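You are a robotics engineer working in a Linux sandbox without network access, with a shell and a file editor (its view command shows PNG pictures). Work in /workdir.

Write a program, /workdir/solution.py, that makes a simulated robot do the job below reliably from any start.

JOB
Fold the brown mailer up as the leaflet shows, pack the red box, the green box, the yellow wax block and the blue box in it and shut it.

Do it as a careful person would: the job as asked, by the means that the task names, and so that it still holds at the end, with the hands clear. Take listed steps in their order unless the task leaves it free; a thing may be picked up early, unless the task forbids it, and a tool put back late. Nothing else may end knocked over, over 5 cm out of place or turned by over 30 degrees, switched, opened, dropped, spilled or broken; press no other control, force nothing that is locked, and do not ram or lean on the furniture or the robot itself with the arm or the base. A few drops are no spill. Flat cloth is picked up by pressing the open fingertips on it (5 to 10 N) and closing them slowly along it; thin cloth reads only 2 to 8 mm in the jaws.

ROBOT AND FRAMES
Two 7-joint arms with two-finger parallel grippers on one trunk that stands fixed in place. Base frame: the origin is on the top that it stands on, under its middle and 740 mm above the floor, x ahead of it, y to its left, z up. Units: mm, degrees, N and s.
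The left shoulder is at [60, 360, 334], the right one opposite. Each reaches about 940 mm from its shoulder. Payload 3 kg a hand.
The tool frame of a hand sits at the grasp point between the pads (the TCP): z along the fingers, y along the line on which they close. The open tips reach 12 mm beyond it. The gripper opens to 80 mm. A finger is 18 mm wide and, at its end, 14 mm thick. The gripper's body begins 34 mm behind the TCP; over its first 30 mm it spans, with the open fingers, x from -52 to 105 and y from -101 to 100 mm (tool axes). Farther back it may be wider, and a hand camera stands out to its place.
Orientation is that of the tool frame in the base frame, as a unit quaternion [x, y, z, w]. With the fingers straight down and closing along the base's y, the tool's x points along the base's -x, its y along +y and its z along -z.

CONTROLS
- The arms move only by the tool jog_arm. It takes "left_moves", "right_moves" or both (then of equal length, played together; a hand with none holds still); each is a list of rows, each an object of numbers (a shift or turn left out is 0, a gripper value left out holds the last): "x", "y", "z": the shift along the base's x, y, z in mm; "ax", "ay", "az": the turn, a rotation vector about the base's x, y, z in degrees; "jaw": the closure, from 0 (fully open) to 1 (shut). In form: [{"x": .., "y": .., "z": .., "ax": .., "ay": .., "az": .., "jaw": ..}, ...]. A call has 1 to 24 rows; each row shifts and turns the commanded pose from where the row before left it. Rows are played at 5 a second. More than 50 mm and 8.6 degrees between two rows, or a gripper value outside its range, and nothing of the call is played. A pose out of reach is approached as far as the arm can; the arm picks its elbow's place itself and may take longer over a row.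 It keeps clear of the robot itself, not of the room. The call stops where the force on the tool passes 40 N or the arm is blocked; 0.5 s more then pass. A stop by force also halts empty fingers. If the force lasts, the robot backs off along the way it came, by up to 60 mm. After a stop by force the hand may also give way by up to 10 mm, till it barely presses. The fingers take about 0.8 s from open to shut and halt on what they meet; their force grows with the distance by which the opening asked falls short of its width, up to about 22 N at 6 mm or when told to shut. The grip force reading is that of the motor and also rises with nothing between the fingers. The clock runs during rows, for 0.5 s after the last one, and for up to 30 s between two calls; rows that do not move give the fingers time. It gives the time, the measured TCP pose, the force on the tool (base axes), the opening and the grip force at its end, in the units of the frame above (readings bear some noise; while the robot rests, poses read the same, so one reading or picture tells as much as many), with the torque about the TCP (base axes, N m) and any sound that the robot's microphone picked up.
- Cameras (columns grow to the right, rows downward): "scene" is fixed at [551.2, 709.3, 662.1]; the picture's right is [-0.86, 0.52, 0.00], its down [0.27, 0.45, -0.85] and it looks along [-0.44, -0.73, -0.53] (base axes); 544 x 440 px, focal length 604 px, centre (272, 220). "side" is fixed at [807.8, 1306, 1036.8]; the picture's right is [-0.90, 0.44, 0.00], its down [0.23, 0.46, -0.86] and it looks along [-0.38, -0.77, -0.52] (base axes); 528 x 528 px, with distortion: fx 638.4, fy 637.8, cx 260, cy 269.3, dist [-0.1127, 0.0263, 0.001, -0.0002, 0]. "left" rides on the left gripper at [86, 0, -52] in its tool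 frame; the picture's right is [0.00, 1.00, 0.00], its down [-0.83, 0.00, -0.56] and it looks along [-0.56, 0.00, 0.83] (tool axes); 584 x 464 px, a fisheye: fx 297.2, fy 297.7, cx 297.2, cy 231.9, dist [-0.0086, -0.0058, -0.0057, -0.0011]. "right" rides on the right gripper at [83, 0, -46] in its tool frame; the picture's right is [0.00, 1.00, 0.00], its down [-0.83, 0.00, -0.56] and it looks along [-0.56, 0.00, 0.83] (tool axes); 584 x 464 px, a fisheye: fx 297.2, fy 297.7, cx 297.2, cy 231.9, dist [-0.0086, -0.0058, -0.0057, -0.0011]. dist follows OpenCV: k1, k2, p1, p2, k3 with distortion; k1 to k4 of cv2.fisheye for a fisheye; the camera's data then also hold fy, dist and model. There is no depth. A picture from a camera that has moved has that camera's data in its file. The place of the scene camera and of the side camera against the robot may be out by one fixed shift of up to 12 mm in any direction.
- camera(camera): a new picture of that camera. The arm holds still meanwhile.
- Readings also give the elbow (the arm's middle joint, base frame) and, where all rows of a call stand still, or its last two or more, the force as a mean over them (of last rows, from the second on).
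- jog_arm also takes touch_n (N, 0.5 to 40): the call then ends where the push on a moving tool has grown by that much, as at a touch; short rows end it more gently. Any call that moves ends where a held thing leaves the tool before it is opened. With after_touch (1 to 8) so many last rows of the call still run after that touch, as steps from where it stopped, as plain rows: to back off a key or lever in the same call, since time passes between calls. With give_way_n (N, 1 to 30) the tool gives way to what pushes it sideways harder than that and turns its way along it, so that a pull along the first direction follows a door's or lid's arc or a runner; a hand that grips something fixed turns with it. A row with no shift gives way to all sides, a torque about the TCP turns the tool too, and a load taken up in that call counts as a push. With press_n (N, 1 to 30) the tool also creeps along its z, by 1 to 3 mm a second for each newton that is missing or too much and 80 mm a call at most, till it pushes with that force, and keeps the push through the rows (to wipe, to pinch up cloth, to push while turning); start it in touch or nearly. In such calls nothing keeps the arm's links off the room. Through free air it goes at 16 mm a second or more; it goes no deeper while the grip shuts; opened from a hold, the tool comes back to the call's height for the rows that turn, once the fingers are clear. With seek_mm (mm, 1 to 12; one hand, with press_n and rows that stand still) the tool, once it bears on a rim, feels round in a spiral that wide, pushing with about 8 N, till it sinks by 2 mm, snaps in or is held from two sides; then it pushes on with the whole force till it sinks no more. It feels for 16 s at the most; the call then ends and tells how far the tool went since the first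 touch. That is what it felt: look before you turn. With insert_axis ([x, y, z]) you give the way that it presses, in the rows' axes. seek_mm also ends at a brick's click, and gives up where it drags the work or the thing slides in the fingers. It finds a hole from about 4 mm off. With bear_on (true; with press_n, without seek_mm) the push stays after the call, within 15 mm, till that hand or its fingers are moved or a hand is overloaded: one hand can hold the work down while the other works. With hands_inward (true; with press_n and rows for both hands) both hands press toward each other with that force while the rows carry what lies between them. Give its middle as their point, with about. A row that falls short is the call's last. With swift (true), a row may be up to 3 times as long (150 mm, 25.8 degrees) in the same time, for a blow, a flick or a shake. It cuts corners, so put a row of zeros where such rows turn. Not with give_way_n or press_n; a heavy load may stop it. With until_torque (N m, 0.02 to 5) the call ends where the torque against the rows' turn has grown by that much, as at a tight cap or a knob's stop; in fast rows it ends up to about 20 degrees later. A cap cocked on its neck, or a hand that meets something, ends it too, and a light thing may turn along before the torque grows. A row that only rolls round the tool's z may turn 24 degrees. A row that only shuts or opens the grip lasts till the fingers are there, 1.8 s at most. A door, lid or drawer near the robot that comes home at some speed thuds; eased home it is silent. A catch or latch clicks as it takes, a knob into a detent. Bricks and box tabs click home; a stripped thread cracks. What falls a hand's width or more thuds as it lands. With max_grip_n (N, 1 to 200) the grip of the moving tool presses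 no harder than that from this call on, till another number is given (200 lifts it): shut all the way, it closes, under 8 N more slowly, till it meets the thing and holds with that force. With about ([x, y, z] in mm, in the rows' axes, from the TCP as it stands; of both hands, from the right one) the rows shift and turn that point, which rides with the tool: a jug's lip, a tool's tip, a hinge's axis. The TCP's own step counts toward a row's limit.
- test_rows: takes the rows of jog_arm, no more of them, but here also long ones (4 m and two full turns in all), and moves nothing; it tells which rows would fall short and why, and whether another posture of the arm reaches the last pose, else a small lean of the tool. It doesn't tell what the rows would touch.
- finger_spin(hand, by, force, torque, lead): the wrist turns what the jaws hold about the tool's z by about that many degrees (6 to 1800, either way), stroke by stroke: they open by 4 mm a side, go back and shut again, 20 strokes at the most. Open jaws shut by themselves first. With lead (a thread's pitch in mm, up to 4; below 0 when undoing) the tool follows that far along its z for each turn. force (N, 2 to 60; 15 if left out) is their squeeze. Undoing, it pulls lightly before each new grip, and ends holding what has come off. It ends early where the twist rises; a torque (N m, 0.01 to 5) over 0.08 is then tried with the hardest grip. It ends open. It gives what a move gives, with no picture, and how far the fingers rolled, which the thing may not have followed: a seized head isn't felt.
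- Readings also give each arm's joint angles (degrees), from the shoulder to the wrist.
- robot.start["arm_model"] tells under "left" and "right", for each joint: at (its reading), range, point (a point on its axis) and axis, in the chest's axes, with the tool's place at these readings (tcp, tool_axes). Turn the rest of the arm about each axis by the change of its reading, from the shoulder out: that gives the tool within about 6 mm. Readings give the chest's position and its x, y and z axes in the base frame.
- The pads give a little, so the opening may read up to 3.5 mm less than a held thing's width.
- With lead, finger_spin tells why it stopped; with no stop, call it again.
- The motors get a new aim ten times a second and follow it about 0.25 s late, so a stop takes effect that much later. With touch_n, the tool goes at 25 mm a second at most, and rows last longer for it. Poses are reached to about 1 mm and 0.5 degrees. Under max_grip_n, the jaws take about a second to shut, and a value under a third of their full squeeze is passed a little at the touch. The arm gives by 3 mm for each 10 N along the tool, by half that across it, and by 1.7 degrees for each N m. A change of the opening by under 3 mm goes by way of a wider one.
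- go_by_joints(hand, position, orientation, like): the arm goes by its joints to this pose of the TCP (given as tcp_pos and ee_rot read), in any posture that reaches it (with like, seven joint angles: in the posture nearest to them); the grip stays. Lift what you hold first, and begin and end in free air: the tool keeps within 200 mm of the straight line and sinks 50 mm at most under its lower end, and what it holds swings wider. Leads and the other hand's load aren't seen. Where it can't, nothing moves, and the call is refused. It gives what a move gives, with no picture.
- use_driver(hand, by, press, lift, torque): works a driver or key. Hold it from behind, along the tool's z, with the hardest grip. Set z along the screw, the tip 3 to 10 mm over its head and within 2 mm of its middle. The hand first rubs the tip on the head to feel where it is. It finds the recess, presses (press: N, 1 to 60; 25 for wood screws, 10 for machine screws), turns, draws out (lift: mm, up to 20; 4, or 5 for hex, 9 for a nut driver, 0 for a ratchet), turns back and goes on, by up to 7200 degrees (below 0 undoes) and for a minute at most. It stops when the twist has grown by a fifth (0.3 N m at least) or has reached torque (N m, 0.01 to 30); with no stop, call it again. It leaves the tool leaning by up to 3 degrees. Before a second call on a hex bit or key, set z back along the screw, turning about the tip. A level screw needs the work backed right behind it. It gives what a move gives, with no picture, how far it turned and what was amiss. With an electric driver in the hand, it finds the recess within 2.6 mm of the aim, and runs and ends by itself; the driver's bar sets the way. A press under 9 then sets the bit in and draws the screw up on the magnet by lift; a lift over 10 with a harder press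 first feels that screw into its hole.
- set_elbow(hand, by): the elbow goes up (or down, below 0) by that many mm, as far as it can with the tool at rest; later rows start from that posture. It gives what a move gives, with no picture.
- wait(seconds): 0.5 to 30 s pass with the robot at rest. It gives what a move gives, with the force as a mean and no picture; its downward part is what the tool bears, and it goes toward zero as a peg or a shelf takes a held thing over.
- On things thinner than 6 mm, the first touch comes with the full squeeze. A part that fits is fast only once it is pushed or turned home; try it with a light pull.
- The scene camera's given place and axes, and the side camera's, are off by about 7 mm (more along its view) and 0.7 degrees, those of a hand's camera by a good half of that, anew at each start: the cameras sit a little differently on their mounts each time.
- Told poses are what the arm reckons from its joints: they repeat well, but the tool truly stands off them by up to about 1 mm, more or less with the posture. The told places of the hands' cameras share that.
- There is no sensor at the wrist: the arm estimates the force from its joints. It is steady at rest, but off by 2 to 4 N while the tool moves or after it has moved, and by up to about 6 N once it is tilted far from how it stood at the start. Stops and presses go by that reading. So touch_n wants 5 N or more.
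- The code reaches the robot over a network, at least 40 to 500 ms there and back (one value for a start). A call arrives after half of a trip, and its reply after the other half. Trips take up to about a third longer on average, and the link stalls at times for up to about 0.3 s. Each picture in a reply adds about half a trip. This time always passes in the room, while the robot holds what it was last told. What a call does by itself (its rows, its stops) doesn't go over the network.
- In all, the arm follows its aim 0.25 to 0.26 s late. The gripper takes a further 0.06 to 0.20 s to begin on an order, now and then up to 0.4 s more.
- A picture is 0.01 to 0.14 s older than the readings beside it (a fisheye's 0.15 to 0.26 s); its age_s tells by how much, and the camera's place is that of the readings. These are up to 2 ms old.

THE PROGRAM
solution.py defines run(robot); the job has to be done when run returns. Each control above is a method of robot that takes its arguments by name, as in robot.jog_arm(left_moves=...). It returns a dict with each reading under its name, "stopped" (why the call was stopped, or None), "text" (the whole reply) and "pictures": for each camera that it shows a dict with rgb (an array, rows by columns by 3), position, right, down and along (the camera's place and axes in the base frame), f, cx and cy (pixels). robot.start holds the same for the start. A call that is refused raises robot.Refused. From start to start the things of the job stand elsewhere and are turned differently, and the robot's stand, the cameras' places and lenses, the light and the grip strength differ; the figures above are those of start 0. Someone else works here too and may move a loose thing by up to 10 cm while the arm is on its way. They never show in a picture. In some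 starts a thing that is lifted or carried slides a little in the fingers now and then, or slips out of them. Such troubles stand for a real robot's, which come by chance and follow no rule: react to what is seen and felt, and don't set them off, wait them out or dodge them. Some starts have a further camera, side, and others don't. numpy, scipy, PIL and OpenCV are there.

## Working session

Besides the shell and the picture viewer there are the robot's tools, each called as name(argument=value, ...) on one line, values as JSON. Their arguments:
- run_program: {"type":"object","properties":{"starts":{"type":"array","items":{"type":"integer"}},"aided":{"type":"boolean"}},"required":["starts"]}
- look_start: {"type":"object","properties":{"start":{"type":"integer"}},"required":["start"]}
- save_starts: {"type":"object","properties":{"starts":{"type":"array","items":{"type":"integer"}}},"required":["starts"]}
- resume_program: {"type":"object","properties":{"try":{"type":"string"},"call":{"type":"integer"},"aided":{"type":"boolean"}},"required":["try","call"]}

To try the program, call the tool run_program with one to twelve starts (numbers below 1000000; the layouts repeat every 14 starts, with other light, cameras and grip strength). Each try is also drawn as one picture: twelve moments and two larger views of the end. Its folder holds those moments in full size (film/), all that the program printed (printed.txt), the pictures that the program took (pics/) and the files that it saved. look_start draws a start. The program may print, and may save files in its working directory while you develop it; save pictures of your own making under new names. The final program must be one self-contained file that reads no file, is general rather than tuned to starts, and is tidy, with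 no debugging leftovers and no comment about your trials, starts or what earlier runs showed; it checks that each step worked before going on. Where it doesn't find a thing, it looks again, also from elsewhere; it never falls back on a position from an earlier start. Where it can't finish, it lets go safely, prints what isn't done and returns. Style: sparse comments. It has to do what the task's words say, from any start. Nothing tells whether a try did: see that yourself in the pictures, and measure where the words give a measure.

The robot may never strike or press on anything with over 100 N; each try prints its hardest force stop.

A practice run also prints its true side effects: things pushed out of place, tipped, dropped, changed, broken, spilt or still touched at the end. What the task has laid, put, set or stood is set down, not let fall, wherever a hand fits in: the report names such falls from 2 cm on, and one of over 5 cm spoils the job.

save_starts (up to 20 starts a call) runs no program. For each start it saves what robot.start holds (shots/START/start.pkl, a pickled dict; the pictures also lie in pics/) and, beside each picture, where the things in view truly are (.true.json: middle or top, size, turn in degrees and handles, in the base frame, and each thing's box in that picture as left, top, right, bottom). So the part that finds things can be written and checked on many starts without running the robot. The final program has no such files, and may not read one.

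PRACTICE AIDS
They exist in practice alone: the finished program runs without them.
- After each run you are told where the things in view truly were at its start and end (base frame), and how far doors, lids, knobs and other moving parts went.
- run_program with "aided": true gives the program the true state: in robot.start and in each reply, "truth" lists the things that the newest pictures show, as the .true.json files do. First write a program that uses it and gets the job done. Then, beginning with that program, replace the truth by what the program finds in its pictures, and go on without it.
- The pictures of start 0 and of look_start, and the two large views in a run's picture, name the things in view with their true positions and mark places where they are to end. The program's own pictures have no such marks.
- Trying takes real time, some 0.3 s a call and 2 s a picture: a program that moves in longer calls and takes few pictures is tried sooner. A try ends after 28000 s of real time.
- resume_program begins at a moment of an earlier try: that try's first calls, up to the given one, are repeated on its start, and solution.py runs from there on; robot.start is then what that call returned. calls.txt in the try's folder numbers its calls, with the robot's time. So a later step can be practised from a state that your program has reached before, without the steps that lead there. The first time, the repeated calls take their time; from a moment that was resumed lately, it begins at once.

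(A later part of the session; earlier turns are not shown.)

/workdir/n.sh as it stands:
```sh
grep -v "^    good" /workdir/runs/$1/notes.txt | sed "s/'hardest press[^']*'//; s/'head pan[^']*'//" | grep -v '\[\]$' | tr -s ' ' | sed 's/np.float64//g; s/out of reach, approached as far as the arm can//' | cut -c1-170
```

```bash
cd /workdir && cat strokes.py; sed -n 300,312p job.py
```

```text
from sight import *


# ---------------------------------------------------------------- strokes

# Paths of the hands in the mailer's frame, as lists of (position, rotation, opening).
FRONT, BACK = vec(0, -HALF_V, CARD / 2), vec(0, HALF_V, CARD / 2)
UPRIGHT, HELD, TUCKED, SQUEEZED, PALM = 89, 86, 106, 68, 33
PINCHED = {"front": {"front": HELD}, "tuck": {"back": 94, "lid": -4, "tuck": 0}}
SLOTS = {"red box": (-43, -43), "green box": (-1, -27), "yellow wax block": (14, 10), "blue box": (47, 47)}

FRONT_LIFT = [(0, 0, -0.4, 0), (0, 0, 0.8, 6), (10, 0, 0, 7), (20, 0, 0, 7.5), (30, 0, 0, 7.5),
              (40, 0, 0, 7), (50, 0, 0, 6.5)]
FRONT_PUSH = [(28, 28, 10, 6), (45, 28, 14, 5), (60, 26, 14, 4), (75, 24, 13, 2), (90, 24, 11, 0), (105, 27, 10, 0),
              (120, 30, 9, 0), (135, 30, 9, 0), (149, 30, 9, 0)]
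FRONT_SCOOP = [(-8, 45, 12, -14), (-8, 45, 12, 2), (10, 40, 12, 4)]
FRONT_CATCH = [(12, 25, 4, -12), (12, 25, 4, 4)]
LID_LIFT = [(0, 0, (-1.4, -0.4), (-3.5, 0)), (0, 0, (-0.7, 0.3), (1, 4.5)), (3, 0, (0, 0.3), (1.5, 5)),
            (4.5, 0, (10, 0.3), (1.5, 5)), (4.5, 0, (10, 0.3), 5), (4.5, 0, (10, 0.3), (5, 1.5)), (5, 0, 11, (5, 1.5)),
            (7, 0, 11, 5), (14, 0, 11, 4.5), (22, 1, 11, 4), (30, 4, 11, 3.5), (40, 9, 11, 2.5), (50, 14, 12, 1.5),
            (58, 19, 12, 1), (64.5, 24, 13, 0)]
LID_CATCH = [(32, 7, 16, 4), (45, 20, 16, 5), (60, 38, 22, 4), (75, 54, 30, 2)]
LID_SCOOP = [(-6, 270, 45), (-6, 218, 45), (15, 214, 48), (30, 212, 50), (45, 212, 50), (60, 212, 52), (75, 213, 56)]
LID_PUSH = [(90, 213, 60), (101, 213, 64)]
BACK_PUSH = [(90, 212, 64), (78, 212, 64), (73, 139, 64), (65, 91, 64), (57, 62, 63), (57, 55, 62), (75, 55, 60),
             (95, 55, 60), (115, 55, 60), (135.5, 55, 60)]
LID_LEAVE = [(91, 62, 60), (78, 122, 64), (72, 215, 64), (66, 285, 50)]
STEEP_PUSH = [(84, 222, 44), (82, 139, 36), (77, 91, 28), (72, 66, 26), (72, 55, 26), (95, 55, 34), (115, 55, 40),
              (135.5, 55, 38)]
STEEP_LEAVE = [(100, 60, 41), (86, 122, 44), (70, 205, 44), (70, 285, 40)]
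STRAIGHTEN = [(70, 205, 44), (81, 200, 48)]
SIDE_LIFT = [(2, 0, 8, 0), (2, 0, 8, 5), (7, 0, 8, 5)] + [(a, a / 10, 8, 5) for a in range(14, 99, 12)]
EAR_FRONT = [(a, 43, 30, 0, 0, 60) for a in (-20, 10, 40, 70, 95, 120, 140)]
EAR_BACK = [(-14, 54, 31, 24, 22, 0), (0, 49, 30, 24, 21, 0), (25, 48, 31, 20, 17, 24), (50, 48, 33, 15, 15, 54),
            (75, 46, 34, 12, 14, 70), (100, 45, 34, 10, 13, 70), (125, 43, 35, 9, 10, 70), (150, 42, 35, 8, 6, 70)]
ROLL_UP = [(28, 5, 1, 56, 0, 8, 48), (44, 6, 2, 48, 0, 8, 48), (58, 14, 8, 48, 0, 8, 48), (76, 18, 10, 45, 0, 8, 48),
           (90, 26, 10, 44, 0, 10, 48), (90, 42, 14, 44, 0, 13, 48)]
ROLL_IN = [(90, 60, 14, 44, 0, 14, 48), (90, 76, 13, 44, 0, 14, 46), (90, 88, 22, 34, 0, 14, 46),
           (90, 94, 32, 34, 0, 14, 42), (90, 97, 48, 37, -6, 14, 34), (90, 97, 62, 39, -12, 14, 30)]


def heading(a):
    return vec(cos(a), sin(a), 0)


def raised(pose, by):
    return pose[0] + by * UP, pose[1], pose[2]


def moved(path, by):
    return [(p + by, R, g) for p, R, g in path]


def from_above(path, by):
    return [raised(path[0], by)] + path


def sided(path, side):
    """A path on the +u side, mirrored for the other one."""
    m = vec(side, 1, 1)
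    return [(p * m, R * np.outer(m, vec(1, side, 1)), g) for p, R, g in path]


def pressing(u, v, R):
    """The open fingertips come down on the flat card."""
    below = -R[2, 2] * TIP + abs(R[2, 0]) * 9 + abs(R[2, 1]) * 48
    return from_above([(vec(u, v, CARD - 1.5 + below), R, 80)], 90)


def pinching(panel, u, camera):
    if panel == "tuck":
        return vec(u, HALF_V - 4, 231), hand(camera), 0
    return vec(u, -HALF_V - 3.4, 46 + abs(u) / 18), turn(0, 90 - HELD) @ hand(camera, u / 8, 0), 0


def leading(grip, places):
    return [Mailer(*place).path([pinching(*grip)])[0] for place in places]


def flap_path(crease, out, length, table, gap):
    """Carries a flap on the fingers' flanks; rows are angle, lean, and overlap and squeeze of both fingers or each."""
    o, path = heading(out), []

    def ray(a):
        return cos(a) * o + sin(a) * UP

    for angle, lean, overlap, squeeze in table:
        R = hand(out + 180, lean, out)
        corners = (crease + length * ray(angle) + CARD / 2 * ray(angle - 90) - np.outer(squeeze, ray(angle))
                   - np.outer(overlap, ray(max(angle, 90 - lean))) + np.outer((-1, 1), (gap / 2 + 4) * R[:, 1]))
        R = Rot.from_rotvec(np.cross(R[:, 1], unit(corners[1] - corners[0]))).as_matrix() @ R
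        path.append((corners.mean(0) - R @ vec(9, 0, TIP), R, gap))
    return path


def edge_lift(path, out):
    return [moved(path, 8 * heading(out) + z * UP)[0] for z in (60, 3)] + path


def rolled(path, angle=180):
    return [(p, R @ turn(2, angle), g) for p, R, g in path]


def pokes(table):
    """The fingertips behind the back wall and lid; rows are angle, radius and lean."""
    return [(vec(-25, HALF_V + radius * cos(angle), radius * sin(angle)) - hand(-90, lean, 90) @ vec(9, 0, TIP),
             hand(-90, lean, 90), 40) for angle, radius, lean in table]


def lid_catch(chord):
    """Takes up a lid that already slopes."""
    lean = max(0, chord / 2 - 12)
    rows = [(chord - 1, lean, 16, -8), (chord - 1, lean, 16, 3)] + [row for row in LID_CATCH if row[0] > chord + 5]
    return from_above(flap_path(BACK - (25, 0, 0), 90, 243.5, rows, 40), 35)


def back_paths(box, overhangs):
    """Raising the lid, sliding down it to push the back wall over, and leaving.

    Before the leaflet, the hand turns its camera away from the lid so that it can stand steeper.
    """
    if overhangs:
        return from_above(pokes(LID_SCOOP + LID_PUSH), 80), pokes(BACK_PUSH), pokes(LID_LEAVE)
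    p, R, _ = pokes(STEEP_PUSH)[0]
    turning = [(p, R @ turn(2, a), 0) for a in (0, -90, -180)]
    return lid_catch(box.chord()) + pokes(LID_PUSH), turning + rolled(pokes(STEEP_PUSH)), rolled(pokes(STEEP_LEAVE))


def ear_path(end, side, wall):
    """The inner finger sweeps an ear round; rows are angle, radius, height, two leans and opening."""
    e, path = (1 if end == "back" else -1), []
    for angle, radius, height, lean, forward, gap in EAR_BACK if end == "back" else EAR_FRONT:
        H, n = turn(0, forward) @ hand(-90, lean, 0), heading(-e * (angle + 90))
        tip = vec(99.5, e * HALF_V, height) + radius * heading(-e * angle)
        tip -= n * (CARD / 2 + 9 * abs(n @ H[:, 0]) + 6 * abs(n @ H[:, 1]))
        tip[1] += e * 42 * cos(wall) / sin(wall) * np.interp(angle, (0, 50), (1, 0))
        path.append((tip - (6 + gap / 2) * H[:, 1] - TIP * H[:, 2], H, gap))
    lead = [vec(22, -25, 45), vec(22, 0, 0)] if end == "back" else [vec(0, 0, 50)]
    return sided([moved(path, by)[0] for by in lead] + path + path[-2:-5:-1] + [raised(path[-4], 70)], side)


def side_lift(side):
    path = flap_path(vec(side * HALF_U, -34, 9), 90 - 90 * side, 134, SIDE_LIFT, 0)
    return edge_lift(rolled(path), 90 - 90 * side)


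def roll_path(side, table):
    """The inner finger rolls the side flap over; rows are its three bends, where it bears, leans and opening."""
    path = []
    for outer, rim, inner, reach, lean, forward, gap in table:
        R, t = Mailer(0, 0, 0, {("outer", 1): outer, ("rim", 1): rim, ("inner", 1): inner}).frames()["inner", 1]
        H, bend = turn(0, forward) @ hand(-90, lean, 0), outer + rim + inner + lean
        if bend < 90:
            corner = t + R @ vec(234.5, 0, -CARD / 2) + (61.5 - reach) * H[:, 2]
        else:
            corner = t + R @ vec(173 + reach, 0, -CARD / 2)
        path.append((corner - (13 * (bend < 180) + gap / 2) * H[:, 1] - TIP * H[:, 2], H, gap))
    return sided(path, side)


def roll_rows(box, side):
    """The rows that roll the flap up and in; one that is already curled is taken where it stands, with wider jaws."""
    outer, rim, inner = (box.angles[panel, side] for panel in ("outer", "rim", "inner"))
    if rim + inner < 30:
        return ROLL_UP, ROLL_IN
    rest = [(*row[:6], 70 if row[2] < 30 else row[6]) for row in ROLL_IN[:-1] if row[1] + row[2] > rim + inner + 8]
    return [(outer - 8, rim - 4, inner - 4, 44, 0, 13, 70), (90, rim, inner + 4, 44, 0, 13, 70)], rest + ROLL_IN[-1:]


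def whole_roll(box, side):
    up, down = roll_rows(box, side)
    return from_above(roll_path(side, up + down), 55)


def hook_path(box):
    """One finger draws the lid forward by its wing till the back wall stands upright."""
    H, path, now = hand(0, 15, -90), [], box.angles["back"]
    for back, behind, above in ((now, 22, 70), (now, 22, 0), (max(now, 80), 0, 0), (UPRIGHT, 0, 0)):
        edge = box.put((0, 0, 0)).bent({"back": back, "lid": box.angles["lid"] + 2}).point(("wing", 1), 126, 231)
        path.append((edge + vec(9, behind + 3, above) - H @ vec(0, -40, TIP - 24), H, 80))
    return path + [moved(path, vec(u, 20, z))[-1] for u, z in ((0, 0), (0, 70), (45, 70), (45, 130))]


def backstop():
    return [(vec(u, -22, z), hand(180, 20, -90), 70) for u, z in ((-128, 105), (-128, 52), (-115, 52))]


def picking(block, camera, lean):
    """The open hand comes down over a good, leaning along it."""
    R = hand(block.yaw + camera, lean, block.yaw)
    return [(block.middle + block.size[2] / 2 * UP - above * R[:, 2], R, block.size[1] + 18) for above in (90, 30)]


def packing(u):
    return [(vec(u, 3, z), hand(-90), 0) for z in (105, 42)]


def lid_frame(box, slope):
    """The lid's hinge and axes (across, out of its back, along it) when it points `slope` degrees up from the back."""
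    back = box.angles["back"]
    return vec(0, HALF_V + 63 * cos(back), CARD / 2 + 63 * sin(back)), turn(0, slope - 90)


def tuck_point(box, slope, bend, along, out=0.0):
    hinge, L = lid_frame(box, slope)
    return hinge + L @ (123.5 * UP + turn(0, bend) @ vec(0, out, along))


def tuck_twist(box, camera):
    """Pinches the tuck flap and starts its crease, bearing down on the lid so that the mailer stays put."""
    now = box.slope(), box.angles["tuck"]
    return [(tuck_point(box, slope, bend, along) - down * UP, turn(0, slope + bend - 90) @ hand(camera), gap)
            for slope, bend, along, down, gap in ((*now, 100, 0, 60), (*now, 44, 0, 60), (*now, 44, 0, 0), (*now, 44, 0, 0),
                                                  (78, 4, 44, 3, 0), (78, 22, 44, 4, 0), (78, 40, 44, 4, 0),
                                                  (78, 58, 44, 4, 0), (78, 43, 44, 2, 0), (81, 29, 44, 0, 0),
                                                  (81, 29, 44, 0, 60), (81, 29, 95, 0, 60))]


def tuck_push(box, camera):
    """The underside of the hand pushes the tuck flap's edge toward the lid's hinge."""
    slope, bend, path = box.slope(), box.angles["tuck"], []
    for b, above in [(bend, 30), (bend, 4)] + [(b, 0) for b in np.linspace(bend, TUCKED, 6)[1:]]:
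        H = hand(camera, max(slope + 0.3 * b - 93, slope + b - 176), -90)
        edge = tuck_point(box, slope, b, 57, CARD / 2)
        path.append((edge + above * UP - H @ vec(0, -58 * cos(camera), -PALM), H, 0))
    return path


def wing_twist(box, side):
    """Pinches a wing and twists it in, then half way back."""
    (hinge, L), now, path = lid_frame(box, box.slope()), box.angles["wing", side], []
    twist = [(bend, 0, 0) for bend in (now, *np.linspace(now, 100, 6), 84, 68, 52)]
    for bend, above, gap in [(now, 60, 50), (now, 0, 50)] + twist + [(52, 0, 40), (52, 60, 40)]:
        H = L @ hand(-bend, 8 + bend / 30, -bend)
        path.append((hinge + L @ (vec(92, 0, 80) + 39 * heading(-bend)) - H @ vec(-9, 0, TIP + above), H, gap))
    return sided(path, side)


def wing_squeeze(box, side):
    """One fingertip sweeps a wing far in while the other one backs the lid."""
    hinge, L = lid_frame(box, box.slope())
    H, path = L @ turn(0, -9) @ hand(180, 45, 0), []
    for u, along, ahead, gap in ((145, 140, 22, 29), (136, 88, 22, 29), (88, 90, 22, 29), (80, 93, 22, 26), (SQUEEZED, 95, 22, 26)):
        path.append((hinge + L @ vec(u, -ahead, along) - H @ vec(9, -gap / 2, TIP), H, gap))
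    return sided(path, side)


def lid_push(box, camera):
    """The fingers push the lid over while the hand bears on its top, so that the mailer stays put."""
    path = []
    for slope in np.linspace(box.slope(), 143, 10):
        hinge, L = lid_frame(box, slope)
        tip = vec(0, CARD / 2 + max(0, 12 * sin(slope) + 36 * cos(slope)), 125 - min(48.5 / sin(slope), 60))
        path.append((hinge + L @ tip + vec(0, 14, TIP), hand(camera), 0))
    return [moved(path, vec(0, 3, z))[0] for z in (75, 6)] + path


def rear_stop():
    """The shut fingers stand behind the back wall."""
    return [(vec(u, v, z), hand(157, 48, 157), 0) for u, v, z in ((-100, 110, 120), (-70, 96, 58), (-70, 86.5, 58))]


def closing_path(box, camera):
    """One fingertip holds the lid down while the other one leads the tuck flap in behind the front wall.

    A lid that hangs low would give way under the flap's face, so then the pad takes the flap's edge.
    """
    low, now, path = np.clip(box.slope() + 1, 142, 147), box.angles["tuck"], []
    if box.slope() < 134:
        rows = [(box.slope(), now, 50, -7), (low, now, 50, -3), (low, 70, 50, 0), (low, 80, 50, 0), (low + 1, 92, 50, 0)]
    else:
        rows = [(box.slope(), now, 65, 9), (low, now, 65, 7), (low, now, 57, 7), (low, 80, 57, 7), (low + 1, 92, 57, 4)]
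    for slope, bend, along, overlap in rows + [(low + 2, 101, 50, 0), (150, 108, 46, 0), (157, 108, 44, 0)]:
        (hinge, L), front = lid_frame(box, slope), tuck_point(box, slope, bend, along, CARD / 2)
        depth = (hinge - front) @ L[:, 1] + CARD / 2
        tilt = turn(0, slope - 180 + np.degrees(np.arcsin(depth / np.hypot(80, overlap)) + np.arctan2(overlap, 80)))
        path.append((front + tilt @ vec(-25, 40, TIP - overlap), tilt @ hand(camera), 80))
    for hinge, L in (lid_frame(box, 166), lid_frame(box, 176)):
        path.append((hinge + L @ vec(0, CARD / 2, 58) + vec(-25, -40, TIP), hand(camera), 80))
    return from_above(path, 65)


class Station:
    """A step's needs: the states that the mailer goes through, and scenes of (arm, path) played one after the other."""

    def __init__(self, box, scenes, states=({},), borne=(), overhanging=()):
        self.boxes, self.scenes = [box.bent(state) for state in states], scenes
        self.borne, self.overhanging = borne, overhanging

    def room(self, place, enough=-20):
        """The least room that the card and the arms have with the mailer at this place."""
        box = self.boxes[0].put(place)
        least = min([state.put(place).room() + 6 for state in self.boxes]
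                    + [Bench.edge + 8 - box.at(*point)[0] for point in self.borne]
                    + [box.at(*point)[0] - Bench.edge for point in self.overhanging])
        things = cKDTree(box.cloud()) if least > enough and len(self.boxes) == 1 else None
        for scene in self.scenes:
            others = None
            for arm, path in scene:
                ways = postures(arm, box.path(path), others, things) if least > enough else []
                if not ways:
                    return -99
                least, others = min(least, ways[0][0]), obstacle(arm, ways[0][1][-1], 3)
        return least

    def best(self, wish, swing):
        """A roomy place near the wish, and its room."""
        def cost(shift):
            return np.linalg.norm(shift * (1, 1, 2.5)) / 20

        def better(best, shift):
            enough = best[0] + cost(shift)
            room = min(12, self.room(wish + shift, enough)) if enough < 12 else -99
            return (room - cost(shift), shift) if room > enough else best

        best = reduce(better, sorted(np.mgrid[-60:46:15, -45:76:15, -swing:swing + 1:6].reshape(3, -1).T, key=cost), (-20, 0 * UP))
        for step in (8, 8, 4, 4):
            best = reduce(better, best[1] + step * vec((1, 0, 0), (-1, 0, 0), (0, 1, 0), (0, -1, 0)), best)
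        if best[0] + cost(best[1]) < -2:
            raise Failed("there is no room to work on the mailer")
        return wish + best[1], best[0] + cost(best[1])
        for _ in range(3):
            self.crease(NEAR, lift, 10)
            self.look({"back": 17, "lid": 5})
            if self.box.chord() >= 7:
                return self.lift(FAR)
        raise Failed("the lid didn't come up")

    def raise_lid(self):
        """Bends a sloping lid further, so that the mailer can go nearer to the leaflet."""
        hold = pressing(-8, -8, hand(-90, 2, -90))
        up, leave = lid_catch(self.box.chord()) + pokes([(88, 213, 60)]), pokes([(72, 215, 52), (66, 275, 40)])
        self.bring((125, -150, -90), Station(self.box, [[(FAR, hold), (NEAR, up + leave)]], [{}, {"back": 45}, {"back": 70}]), near=12)
        self.hold(hold, 18)
```

```bash
cd /workdir && cat dev.py; cat s_dev.py; cat calls.py | head -40; cat build.py
```

```text
import job
from job import *
import time,os,pickle,json,glob,sight
np.set_printoptions(precision=1,suppress=True,linewidth=200)
TN={'front wall':'front','back wall':'back','lid':'lid','tuck flap':'tuck'}
SN={'front ear':'front ear','back ear':'back ear','outer wall':'outer','wall top':'rim','inner wall':'inner','lid wing':'wing'}
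def key(n,mirror):
    n=n[13:]
    if n in TN: return TN[n]
    s,r=n.split(' ',1);return SN[r],(1 if s=='right' else -1)*(-1 if mirror else 1)
def short(k): return k if isinstance(k,str) else (k[0][0]+'e' if 'ear' in k[0] else k[0])+'+-'[k[1]<0]
def angs(a): return ' '.join(f'{short(k)}={v:.0f}' for k,v in a.items() if abs(v)>1.5)
OUT=None
def note(*a):
    global OUT
    OUT=OUT or open('notes.txt','a');print(*a,file=OUT,flush=True)
class Spy:
    def __init__(s,r): s._r=r;s.start=r.start;s.Refused=r.Refused;s.things={};s.n=0;s.last=r.start;s.take(r.start);s.calls=[]
    def take(s,r):
        T=r.get('truth')
        if T is not None: s.things.update({t['name']:t for t in (T['things'] if isinstance(T,dict) else T)})
    def __getattr__(s,m):
        def f(**k):
            s.n+=1
            try: r=getattr(s._r,m)(**k)
            except s.Refused as e: note('  !refused',s.n,m,str(e)[:200],*[np.round(k[x]) for x in ('position','like') if x in k]);raise
            s.take(r)
            s.calls.append((s.n,m,k,{a:b for a,b in r.items() if a not in('pictures','truth')}))
            ex=[l.split('; the commanded')[0].replace(' (the readings are from after the stop)','').replace('the force on the tool passed its limit','force')[:170] for l in r['text'].split('\n') if l and not l.startswith(('t:','left_','right_','left joints','right joints','chest','stops so','taken','hardest press','head pan')) and 'as was asked' not in l]
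            if ex: note('  !',s.n,m,ex)
            return r
        return f
def bl(arm,q,g=80):
    c,r,_=body(arm,np.array(q,float)[None],g);return c[0],r
def allballs(q,gap):
    b=[bl(a,q[a],gap[a]) for a in (0,1)]+[(TRUNK_BALLS[:,:3],TRUNK_BALLS[:,3])]
    return tuple(np.concatenate(x) for x in zip(*b))
ROWS={0:(179,-.01),1:(145,.03),2:(210,-.18),3:(196,-.06),4:(212,-.05),5:(154,.13),6:(165,.11),7:(197,.03),8:(187,-.06),9:(205,-.12),10:(188,-.06),11:(184,.14),12:(198,-.16),13:(188,0)}
PLACES={0:(142,-195,87),2:(174,-150,71),3:(184,-149,98),5:(155,-180,72),6:(192,-155,100),7:(155,-145,81),8:(127,-164,81),9:(174,-145,95),10:(200,-164,100),11:(178,-129,61),13:(128,-183,80),1:(134,-179,-99),4:(50,-169,-96),12:(42,-193,-88)}
def setenv(L):
    Bench.leaflet={1:(449,-158,1),4:(418,-56,-11),12:(415,-135,14.4)}.get(L,(900,0,0));B=np.mean([true_things(L)[n]['centre'][0] for n in GOODS]);Bench.board=(ROWS[L][0]-76,ROWS[L][1],B+158+75*ROWS[L][1]);Bench.edge=700 if L in(1,4,12) else 303
def true_things(st):
    d={}
    for f in glob.glob(f'/workdir/shots/{st%14}/pics/*.true.json')+glob.glob(f'/workdir/shots/{st%14+14}/pics/*.true.json'):
        T=json.load(open(f));T=T['things'] if isinstance(T,dict) else T
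        d.update({t['name']:t for t in T})
    return d
def true_block(t,flip): return Block(t['size'],vec(*t['centre'])*flip,(t['yaw']*flip[1])%180)
class D(Job):
    """use: what is taken from the truth ('box', 'goods')"""
    def __init__(s,robot,use=('box','goods'),check=False):
        r=Spy(robot);s.aided=bool(r.things) or 'left_tcp_pos' not in r.start or not r.start.get('pictures')
        if 'left_tcp_pos' not in r.start: r.start=r.wait(seconds=.5)
        super().__init__(r);s.use=use;s.log=[];s.pics=[];s.cam='side';s.shown={};s.check=check
        s.start=int(os.getcwd().split('start')[1].split('_')[0].split('/')[0])
        job.recognise=s.recognise;job.find_good=s.find_good
        w=s.arms.wait
        def wait(t):
            w(t)
            if t>1.5: s.say('  held',s.true());s.show(0);s.show(1)
        s.arms.wait=wait
    def true(s):
        A=s.arms
        try: A.robot.camera(camera=s.cam)
        except A.robot.Refused: s.cam='scene';A.robot.camera(camera=s.cam)
        T=A.robot.things;mir=A.flip[1]<0
        if not T: return s.box
        t=T['brown mailer'];ref=s.box.place[2] if s.box else 0
        a={key(n,mir):t['now'] for n,t in T.items() if 'now' in t and 'mailer' in n}
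        m=Mailer(t['centre'][0],t['centre'][1]*A.flip[1],wrap((180-t['yaw'] if mir else t['yaw'])-ref)+ref,a);m.tilt=t['tilt']
        return m
    def say(s,tag,m):
        ch={k:v for k,v in m.angles.items() if abs(v-s.shown.get(k,0))>1.5};s.shown.update(ch)
        note(f'#{s.arms.robot.n} t{s.arms.reading["t"]:.0f}',tag,m.place,f'tilt{m.tilt}' if getattr(m,'tilt',0) else '',' '.join(f'{short(k)}={v:.0f}' for k,v in ch.items()))
    def show(s,arm):
        A=s.arms;p=A.pose(arm)[0]
        if p[2]<260: note('      ','NF'[arm],s.box.local(p),'err',p-A.aim[arm][0],'F',A.force(arm),'q',A.joints(arm).round().astype(int),'gap',A.gap(arm))
    def views(s,*arms):
        V=super().views(*arms);A=s.arms
        for k,(v,a) in enumerate(zip(V,arms or (0,1))):
            v.id=len(s.pics);s.pics.append(dict(arm=a,n=A.robot.n-len(V)+k+1,name=A.names[a],pic={k:x for k,x in v.picture.items() if k!='rgb'},png=cv2.imencode('.png',v.rgb)[1],q=[A.joints(a) for a in (0,1)],gap=[A.gap(a) for a in (0,1)],pose=[A.pose(a) for a in (0,1)]))
        return V
    def recognise(s,guess,views,doubts=(),reach=42,swing=12,**k):
        import inspect
        tag='/'.join(f.function for f in inspect.stack()[1:6] if f.function not in('look','achieve','work','run','confirm','<module>','go_on'))
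        t=s.true();s.say(tag,t);t0=time.process_time()
        s.log.append(dict(kind='box',tag=tag,n=s.arms.robot.n,guess=guess,views=[v.id for v in views],doubts=doubts,reach=reach,swing=swing,true=t,k=k))
        if 'box' in s.use and swing<180 and not s.check: return t
        b=sight.recognise(guess,views,doubts,reach,swing,**k)
        if b is None: note('    saw NONE')
        elif s.arms.robot.things: 
            d=np.r_[b.place[:2]-t.place[:2],wrap(b.place[2]-t.place[2])];da=angs({k:b.angles[k]-t.angles[k] for k in PANELS if abs(b.angles[k]-t.angles[k])>(4 if isinstance(k,str) else 9) and not (k[0] in('rim','inner','front ear','back ear') and t.angles['outer',k[1]]>80)});su=support(b,views)[1]
            if np.abs(d*(1,1,2)).max()>2.2 or da or su<.68: note('    saw',d,da,round(su,2))
        else: s.say('    saw',b)
        return t if 'box' in s.use and swing<180 else b
    def find_good(s,view,name,*a,**k):
        T=s.arms.robot.things;t=true_block(T[name],s.arms.flip) if name in T else None
        s.log.append(dict(kind='good',n=s.arms.robot.n,name=name,view=view.id,true=T.get(name),box=s.box,a=a,k=k))
        if t: note('    good',name,t.middle,s.box.local(t.middle),T[name]['yaw'],T[name]['tilt'])
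        if 'goods' in s.use: return 1,t
        m,b=sight.find_good(view,name,*a,**k)
        note('    saw',round(m,2),b and ((b.middle-t.middle,round(wrap(b.yaw-t.yaw,180),1)) if t else b.middle))
        return m,b
    def achieve(s,name,*a):
        note('==',name,s.arms.robot.n);super().achieve(name,*a)
        if 'survey' in name: note('bench',Bench.leaflet,Bench.board,Bench.edge,s.box.place,*s.mounts)
        s.save()
    def withdraw(s):
        import sys;note('WITHDRAW',sys.exc_info()[1]);super().withdraw()
    states={}
    def save(s):
        A=s.arms
        s.states[A.robot.n]=pickle.dumps(dict(box=s.box,goods=s.goods,mounts=s.mounts,grips=s.grips,aim=A.aim,pressing=A.pressing,flip=A.flip,names=A.names,bench=(Bench.leaflet,Bench.board,Bench.edge),things=A.robot.things))
        pickle.dump(dict(log=s.log,pics=s.pics,calls=A.robot.calls,mounts=s.mounts,flip=A.flip,states=s.states,bench=(Bench.leaflet,Bench.board,Bench.edge)),open('log.pkl','wb'))
    def restore(s,run,n):
        d=pickle.loads(pickle.load(open(f'/workdir/runs/{run}/log.pkl','rb'))['states'][n]);A=s.arms
        s.box,s.goods,s.mounts,s.grips,A.aim,A.pressing,A.flip,A.names,(Bench.leaflet,Bench.board,Bench.edge),A.robot.things=d.values();A.robot.n+=n;s.packing_place=s.box.place if abs(s.box.place[2]+86)<25 and s.box.angles['inner',1]>50 else None;Bench.board=(*Bench.board,320)[:3]
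    def go_on(s,first,last=99):
        steps=s.steps()
        if Bench.edge>400 and steps[0][1]==s.front_wall or Bench.edge<400 and steps[0][1]!=s.front_wall: steps[:2]=steps[1::-1]
        try:
            for st in steps[first:last]: s.achieve(*st)
        except Failed as e: print('FAILED',e)
        finally: s.save()
import sys;sys.path.insert(0,'/workdir')
from dev import *
def inject(j,name,times=1,when=lambda *a:True):
    f=getattr(j,name);left=[times]
    def g(*a,**k):
        if left[0] and when(*a): left[0]-=1;raise Failed('INJECTED')
        return f(*a,**k)
    setattr(j,name,g)
def run(robot):
    j=D(robot,use=())
    if j.start==28: inject(j,'roll_in',1,lambda a,s,r:s<0);inject(j,'roll_in',1,lambda a,s,r:s>0)
    try: j.work()
    finally: j.save()
# calls.py run first last : brief list of calls (canonical frame)
from dev import *
import sys
d=pickle.load(open(f'runs/{sys.argv[1]}/log.pkl','rb'));f=d['flip'];names=('right','left')[::int(f[1])]
for n,m,k,r in d['calls']:
    if int(sys.argv[2])<=n<=int(sys.argv[3]) and m!='camera':
        mv=[(('N' if a.startswith(names[0]) else 'F'),len(v),(np.sum([[w['x'],w['y'],w['z']] for w in v],0)*f).round(1).tolist()) for a,v in k.items() if a.endswith('_moves')]
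        o={a:v for a,v in k.items() if not a.endswith('_moves') and a not in('orientation','like','position','insert_axis')}
        s=''
        for a in (sys.argv[4] if len(sys.argv)>4 else 'NF'):
            nm=names['NF'.index(a)];s+=f" | {a} {np.array(r[nm+'_tcp_pos'])*f} {np.array(r[nm+'_ft_force'])*f}"+(f" q{np.array(r[nm+'_joint angles']).round().astype(int)} g{r[nm+'_finger_gap']}" if '-q' in sys.argv else '')
        print(' '.join(f"{n} {r['t']} {m[:4]} {mv or ''} {o or ''} {s} {'STOP' if r['stopped'] else ''}".split()))
import re
out='"""Folds the mailer, packs the four goods in it and shuts it."""\n'
for f in ('core','model','sight','strokes','job'):
    s=open(f+'.py').read()
    out+=re.sub(r'^from (core|model|sight|strokes) import \*\n','',s).rstrip('\n')+'\n'
assert 'DEV' not in out
open('final.py','w').write(out)
```

```bash
cd /workdir && ./n.sh 078_start32 | grep -v "^ [NF] " | head -70
```

```text
== surveying the bench 0
#11 t19 survey [ 50. 169. -84.] 
 saw NONE
#12 t19 survey [ 50. 169. -84.] 
 saw [ 8.3 1.7 -0.4] 0.72
 saw 0.64 (array([ 2.9, -2.2, -0. ]), (0.9))
 saw 0.67 (array([ 2.5, 0. , -0. ]), (0.1))
 saw 0.82 (array([ 1.9, -2.5, -0. ]), (2.9))
 saw 0.84 (array([ 1.9, -0.8, -0. ]), (0.0))
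 saw 0.42 (array([ 18.9, -15.5, -0. ]), (-3.1))
 saw 0.41 (array([31.9, -1.3, -2. ]), (1.5))
 saw 0.62 (array([ 3.5, -3.2, -0. ]), (0.9))
 saw 0.75 (array([ 2.8, -0.4, -0. ]), (-0.2))
bench ((427.0), (-68.0), (-10.823011226207099)) ((137.61845829546093), (-0.04721259702453257), (260.75411226243233)) 700.0 [ 52.2 -169.4 -96.1] [-3.4 2.5 4.6 -0.3 0.1 0.2
== raising the back wall 38
#43 t102 approach/drag/bring [ 50. -169. -96.] 
 saw [ 2.4 0. -0.2] 0.76
#52 t116 drag/bring/start_lid/back_wall [ 75. -117. -95.] 
#57 t124 approach/hold/start_lid [ 75. -117. -95.] 
#75 t171 held [ 74. -118. -95.] back=46 lid=23 tuck=5
#80 t174 start_lid/back_wall [ 74. -118. -95.] back=16 lid=7 tuck=1
#88 t187 approach/drag/bring [ 74. -118. -95.] 
#96 t199 drag/bring/raise_lid/back_wall [ 123. -142. -93.] back=18
#101 t204 approach/hold/raise_lid [ 123. -142. -93.] 
#111 t236 held [ 123. -143. -93.] back=73 lid=21
#117 t241 raise_lid/back_wall [ 123. -143. -93.] back=33 lid=9
#124 t252 approach/drag/bring [ 123. -143. -93.] 
#133 t266 drag/bring/back_wall [ 194. -155. -93.] 
#139 t272 approach/hold/back_wall [ 194. -155. -93.] 
#148 t297 held [ 193. -156. -93.] tilt1 back=88 lid=18
 ! 151 jog_arm ['stopped in row 9 (left hand): force at 40 N']
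 ! 153 jog_arm ['the right wrist leant on something, up to 13 N', 'stopped in row 6 (right hand): force at 40 N']
WITHDRAW the left arm stopped in row 6 (right hand): the force on the tool passed its limit at 40 N (the readings are from after the stop); the commanded pose is now the 
#176 t358 find_mailer [ 165. -157. -93.] back=47 lid=42
#183 t388 approach/drag/bring [ 165. -157. -93.] 
#191 t398 drag/bring/back_wall [ 186. -157. -93.] back=45
 saw [ 1.1 -0. -0.4] tuck=-5 0.83
#196 t403 approach/hold/back_wall [ 186. -157. -93.] 
 saw [ 0.6 0.1 -0.3] tuck=-5 0.78
#204 t425 held [ 186. -157. -93.] back=60 lid=56
 ! 207 jog_arm ['stopped in row 9 (right hand): force at 40 N']
 ! 209 jog_arm ['stopped in row 7 (right hand): force at 40 N']
WITHDRAW the left arm stopped in row 7 (right hand): the force on the tool passed its limit at 40 N (the readings are from after the stop); the commanded pose is now the 
#232 t486 find_mailer [ 147. -157. -92.] back=44 lid=51 tuck=-0
#239 t522 approach/drag/bring [ 147. -157. -92.] 
#247 t533 drag/bring/back_wall [ 187. -158. -93.] 
#252 t537 approach/hold/back_wall [ 187. -158. -93.] 
#260 t558 held [ 187. -158. -93.] back=56 lid=61
 ! 263 jog_arm ['stopped in row 9 (right hand): force at 40 N']
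 ! 265 jog_arm ['stopped in row 5 (right hand): force at 40 N']
WITHDRAW the left arm stopped in row 5 (right hand): the force on the tool passed its limit at 40 N (the readings are from after the stop); the commanded pose is now the 
#288 t619 find_mailer [ 160. -158. -92.] back=44 lid=55
#295 t650 approach/drag/bring [ 160. -158. -92.] 
#303 t660 drag/bring/back_wall [ 184. -158. -93.] 
#308 t664 approach/hold/back_wall [ 184. -158. -93.] 
#316 t685 held [ 184. -159. -93.] back=54 lid=64
 ! 319 jog_arm ['stopped in row 10 (right hand): force at 40 N']
 ! 321 jog_arm ['stopped in row 6 (right hand): force at 40 N']
WITHDRAW None
```

```bash
cd /workdir && ./n.sh 078_start43 | grep -v "^ [NF] " | grep -v "confirm\|approach" | cut -c1-150
```

```text
== surveying the bench 0
#11 t20 survey [134. 179. -81.] 
 saw NONE
#12 t20 survey [134. 179. -81.] 
 saw [ 2.8 6.9 -0.6] 0.91
 saw 0.79 (array([ 0.7, -0.4, -0. ]), (0.4))
 saw 0.77 (array([-0.2, -1.3, -0. ]), (-0.1))
 saw 0.84 (array([ 0.7, -0.7, -0. ]), (0.0))
 saw 0.75 (array([-5. , -2. , -3.5]), (0.0))
 saw 0.4 None
 saw 0.66 (array([-1.2, -2.1, -2. ]), (-0.5))
 saw 0.44 (array([-0.1, -1.5, -0. ]), (0.9))
 saw 0.84 (array([-1. , -1.6, -0. ]), (-0.1))
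bench ((454.0), (-167.0), (1.6444032646950881)) ((68.07338983352186), (0.03360939360348843), (323.25784957903466)) 700.0 [ 134.7 -179.1 -98.7] [ 4.4 -
== raising the back wall 38
#51 t125 drag/bring/start_lid/back_wall [ 128. -175. -98.] 
#64 t143 drag/bring/start_lid/back_wall [ 125. -172. -98.] 
#87 t207 held [ 124. -174. -98.] back=48 lid=21 tuck=4
#92 t211 start_lid/back_wall [ 124. -174. -98.] back=16 lid=6 tuck=1
#108 t242 drag/bring/raise_lid/back_wall [ 165. -174. -98.] back=18
 ! 119 jog_arm ['stopped in row 7 (right hand): force at 40 N']
#124 t287 held [ 163. -176. -98.] back=75 lid=18
#130 t293 raise_lid/back_wall [ 163. -175. -98.] back=34 lid=8
#145 t325 drag/bring/back_wall [ 199. -175. -98.] 
#159 t361 held [ 199. -176. -98.] tilt1 back=90 lid=16
#164 t394 held [ 196. -176. -98.] back=134 lid=-32
#172 t409 held [ 196. -176. -98.] back=88 lid=-10 tuck=-1
#181 t422 back_wall [ 196. -176. -98.] back=74 lid=-12
== raising the front wall 181
#189 t445 pinch/steer/swing_round [ 196. -176. -98.] 
#197 t463 steer/swing_round/bring/front_wall [ 220. -167. -27.] 
#202 t476 pinch/steer/swing_round [ 220. -167. -27.] 
#210 t495 steer/swing_round/bring/front_wall [ 261. -164. 52.] tuck=2
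#215 t503 pinch/steer/swing_round [ 261. -164. 52.] 
#223 t519 steer/swing_round/bring/front_wall [ 270. -174. 92.] back=76
#228 t526 pinch/steer/swing_round [ 270. -174. 92.] 
#236 t541 steer/swing_round/bring/front_wall [ 265. -174. 102.] back=74
#250 t564 drag/bring/front_wall [ 256. -173. 102.] 
#270 t605 held [ 253. -175. 102.] front=3
#275 t608 front_wall [ 254. -175. 102.] 
#285 t630 held [ 253. -176. 101.] front=50 back=75
#290 t633 front_wall [ 253. -176. 101.] front=24
#294 t660 held [ 253. -176. 101.] front=144 fe+=-21 fe-=-19
#300 t667 front_wall [ 253. -176. 101.] front=86 fe+=-9 fe-=-8
== folding a pair of ears in 300
#309 t699 pinch/steer/bring [ 254. -176. 102.] 
#315 t709 steer/bring/present/ears [ 294. -213. 88.] back=74
#319 t726 held [ 295. -213. 88.] fe+=142
#324 t731 ears [ 294. -213. 88.] fe+=83
 ! 327 jog_arm ['stopped in row 19 (right hand): force at 47 N']
 ! 328 jog_arm ['stopped in row 5 (right hand): force at 49 N']
#331 t754 held [ 309. -230. 87.] tilt2 front=88 be+=145 outer+=-2 outer-=2
#336 t759 ears [ 310. -229. 87.] tilt2 be+=85
 saw NONE
#337 t759 ears [ 310. -229. 87.] tilt2 
 saw NONE
WITHDRAW the mailer isn't seen where it should be
#357 t804 find_mailer [ 310. -229. 87.] front=86 back=72 lid=-14 tuck=-1 outer+=-0
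#362 t837 pinch/steer/bring [ 310. -229. 87.] 
#368 t848 steer/bring/present/ears [ 280. -165. 88.] back=75
== raising a side wall 368
#373 t856 steer/bring/present/side_wall [ 284. -200. 94.] back=73
#386 t895 held [ 285. -203. 94.] tilt2 front=84 fe+=90 be+=91 outer+=90 rim+=8 inner+=7
#392 t899 side_wall [ 284. -199. 94.] front=86 fe+=84 be+=85 outer+=49 rim+=1 inner+=1
== folding a pair of ears in 392
#400 t938 unpinch/steer/bring/present [280. -45. 90.] back=71
#408 t951 pinch/steer/bring [280. -45. 90.] 
#414 t961 steer/bring/present/ears [281. -45. 90.] back=68
#419 t982 held [281. -45. 90.] fe-=141
#424 t986 ears [281. -45. 90.] fe-=83
#430 t1009 held [280. -45. 90.] be-=140
#435 t1014 ears [280. -45. 90.] be-=82
 saw [ 0.1 0.2 -0. ] back=5 0.78
== raising a side wall 435
#443 t1030 steer/bring/present/side_wall [ 260. -105. 112.] 
#456 t1069 held [ 259. -103. 112.] tilt1 fe-=90 outer-=90 rim-=8 inner-=7
#462 t1074 side_wall [ 260. -105. 112.] fe-=83 outer-=49 rim-=1 inner-=1
== rolling a side wall in 462
#469 t1100 steer/bring/present/first_roll [282. -97. 112.] 
#478 t1118 unpinch/first_roll [281. -95. 112.] outer+=48 fe-=90 be-=98 outer-=90 rim-=42 inner-=13
#491 t1138 first_roll [284. -94. 110.] wing+=2 be-=90 rim-=44
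 saw [-1.3 0.7 0.5] back=17 lid=4 0.74
 ! 495 jog_arm ['heard: click, click']
#502 t1162 check_roll/first_roll [280. -87. 110.] back=86 lid=-12 rim-=79 inner-=100
== rolling a side wall in 502
#509 t1178 pinch/steer/bring [280. -87. 110.] outer+=46
#516 t1191 unpinch/steer/bring/second_roll [ 266. -103. 88.] 
#539 t1230 second_roll [ 266. -106. 88.] fe+=90 be+=90 outer+=90 rim+=42 inner+=11
 saw [-1.1 1.8 0.3] 0.66
 ! 543 jog_arm ['heard: click, click']
#550 t1250 check_roll/second_roll [ 264. -112. 88.] rim+=80 inner+=100
== turning the mailer for packing 550
#557 t1292 pinch/steer/bring [ 264. -112. 88.] 
#565 t1311 unpinch/steer/bring/turn_round [239. -46. -86.] 
 saw [-3. -0.1 0.1] 0.76
== packing the red box 569
 saw 0.85 (array([ 1.8, 1.1, -0.1]), (-0.3))
 saw NONE
 saw NONE
WITHDRAW the left arm finds no free way
#606 t1399 find_mailer [239. -46. -86.] 
 saw 0.4 None
 saw 0.42 (array([-12.9, 0.3, -1.5]), (-0.3))
== packing the green box 617
 saw 0.8 (array([ 1.8, 0.8, -0.1]), (-0.5))
 saw 0.95 (array([ 1.1, -1. , -1.5]), (0.2))
== packing the yellow wax block 639
 saw 0.76 (array([ 0.6, -0.4, -0. ]), (-0.3))
 saw 0.76 (array([ 1.1, 0.1, -1.5]), (-0.1))
== packing the blue box 661
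 saw 0.93 (array([ 0.6, 0.7, -0.1]), (-0.0))
 saw 0.87 (array([ 1.9, -0. , -1.5]), (0.4))
== bending the wings 682
 saw [1.2 0. 0. ] tuck=-4 0.78
#701 t1585 held [242. -46. -86.] wing+=100
#705 t1598 held [242. -46. -86.] wing+=52 wing-=100
#711 t1606 check_wings/bend_wings [241. -46. -86.] wing-=52
== bending the tuck flap 711
#724 t1637 held [240. -46. -86.] lid=-9 tuck=60
#729 t1642 bend_tuck [240. -47. -86.] lid=-12 tuck=32
#739 t1669 held [240. -46. -86.] lid=-14 tuck=104
#744 t1675 bend_tuck [240. -46. -86.] tuck=61
== folding the wings in 744
#761 t1717 held [236. -46. -85.] lid=-18 wing+=138 wing-=138
#766 t1722 check_wings/squeeze_wings [236. -46. -85.] wing+=81 wing-=80
== bending the lid 766
 ! 778 jog_arm ['stopped in row 22 (left hand): force at 50 N']
 ! 779 jog_arm ['stopped in row 6 (left hand): force at 51 N']
 ! 780 jog_arm ['stopped in row 5 (left hand): force at 48 N']
WITHDRAW the left arm stopped in row 5 (left hand): the force on the tool passed its limit at 48 N (the readings are from after the stop); the command
#801 t1793 find_mailer [120. -54. -86.] back=84 lid=-26
 saw [ 0.9 -0.1 -0.1] front=6 0.75
 ! 808 jog_arm ['stopped in row 11 (left hand): force at 45 N']
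 ! 809 jog_arm ['stopped in row 6 (left hand): force at 46 N']
WITHDRAW the left arm stopped in row 6 (left hand): the force on the tool passed its limit at 46 N (the readings are from after the stop); the command
#830 t1856 find_mailer [122. -45. -82.] back=91 lid=-21
 saw [3.1 0.2 0.4] front=5 tuck=-14 0.79
 saw [ 1.5 0.9 -0.2] front=5 wing+=10 0.85
#841 t1902 held [123. -44. -81.] front=91 lid=52 rim+=90 inner+=89 wing+=88 rim-=94 inner-=86 wing-=88
#846 t1906 bend_lid [123. -44. -81.] lid=30 wing+=84 wing-=83
== shutting the lid 846
WITHDRAW the right arm finds no free way
#869 t1944 find_mailer [123. -44. -81.] 
WITHDRAW the right arm finds no free way
#889 t1984 find_mailer [123. -44. -81.] 
WITHDRAW the right arm finds no free way
#910 t2024 find_mailer [123. -44. -81.] tuck=67
WITHDRAW None
```

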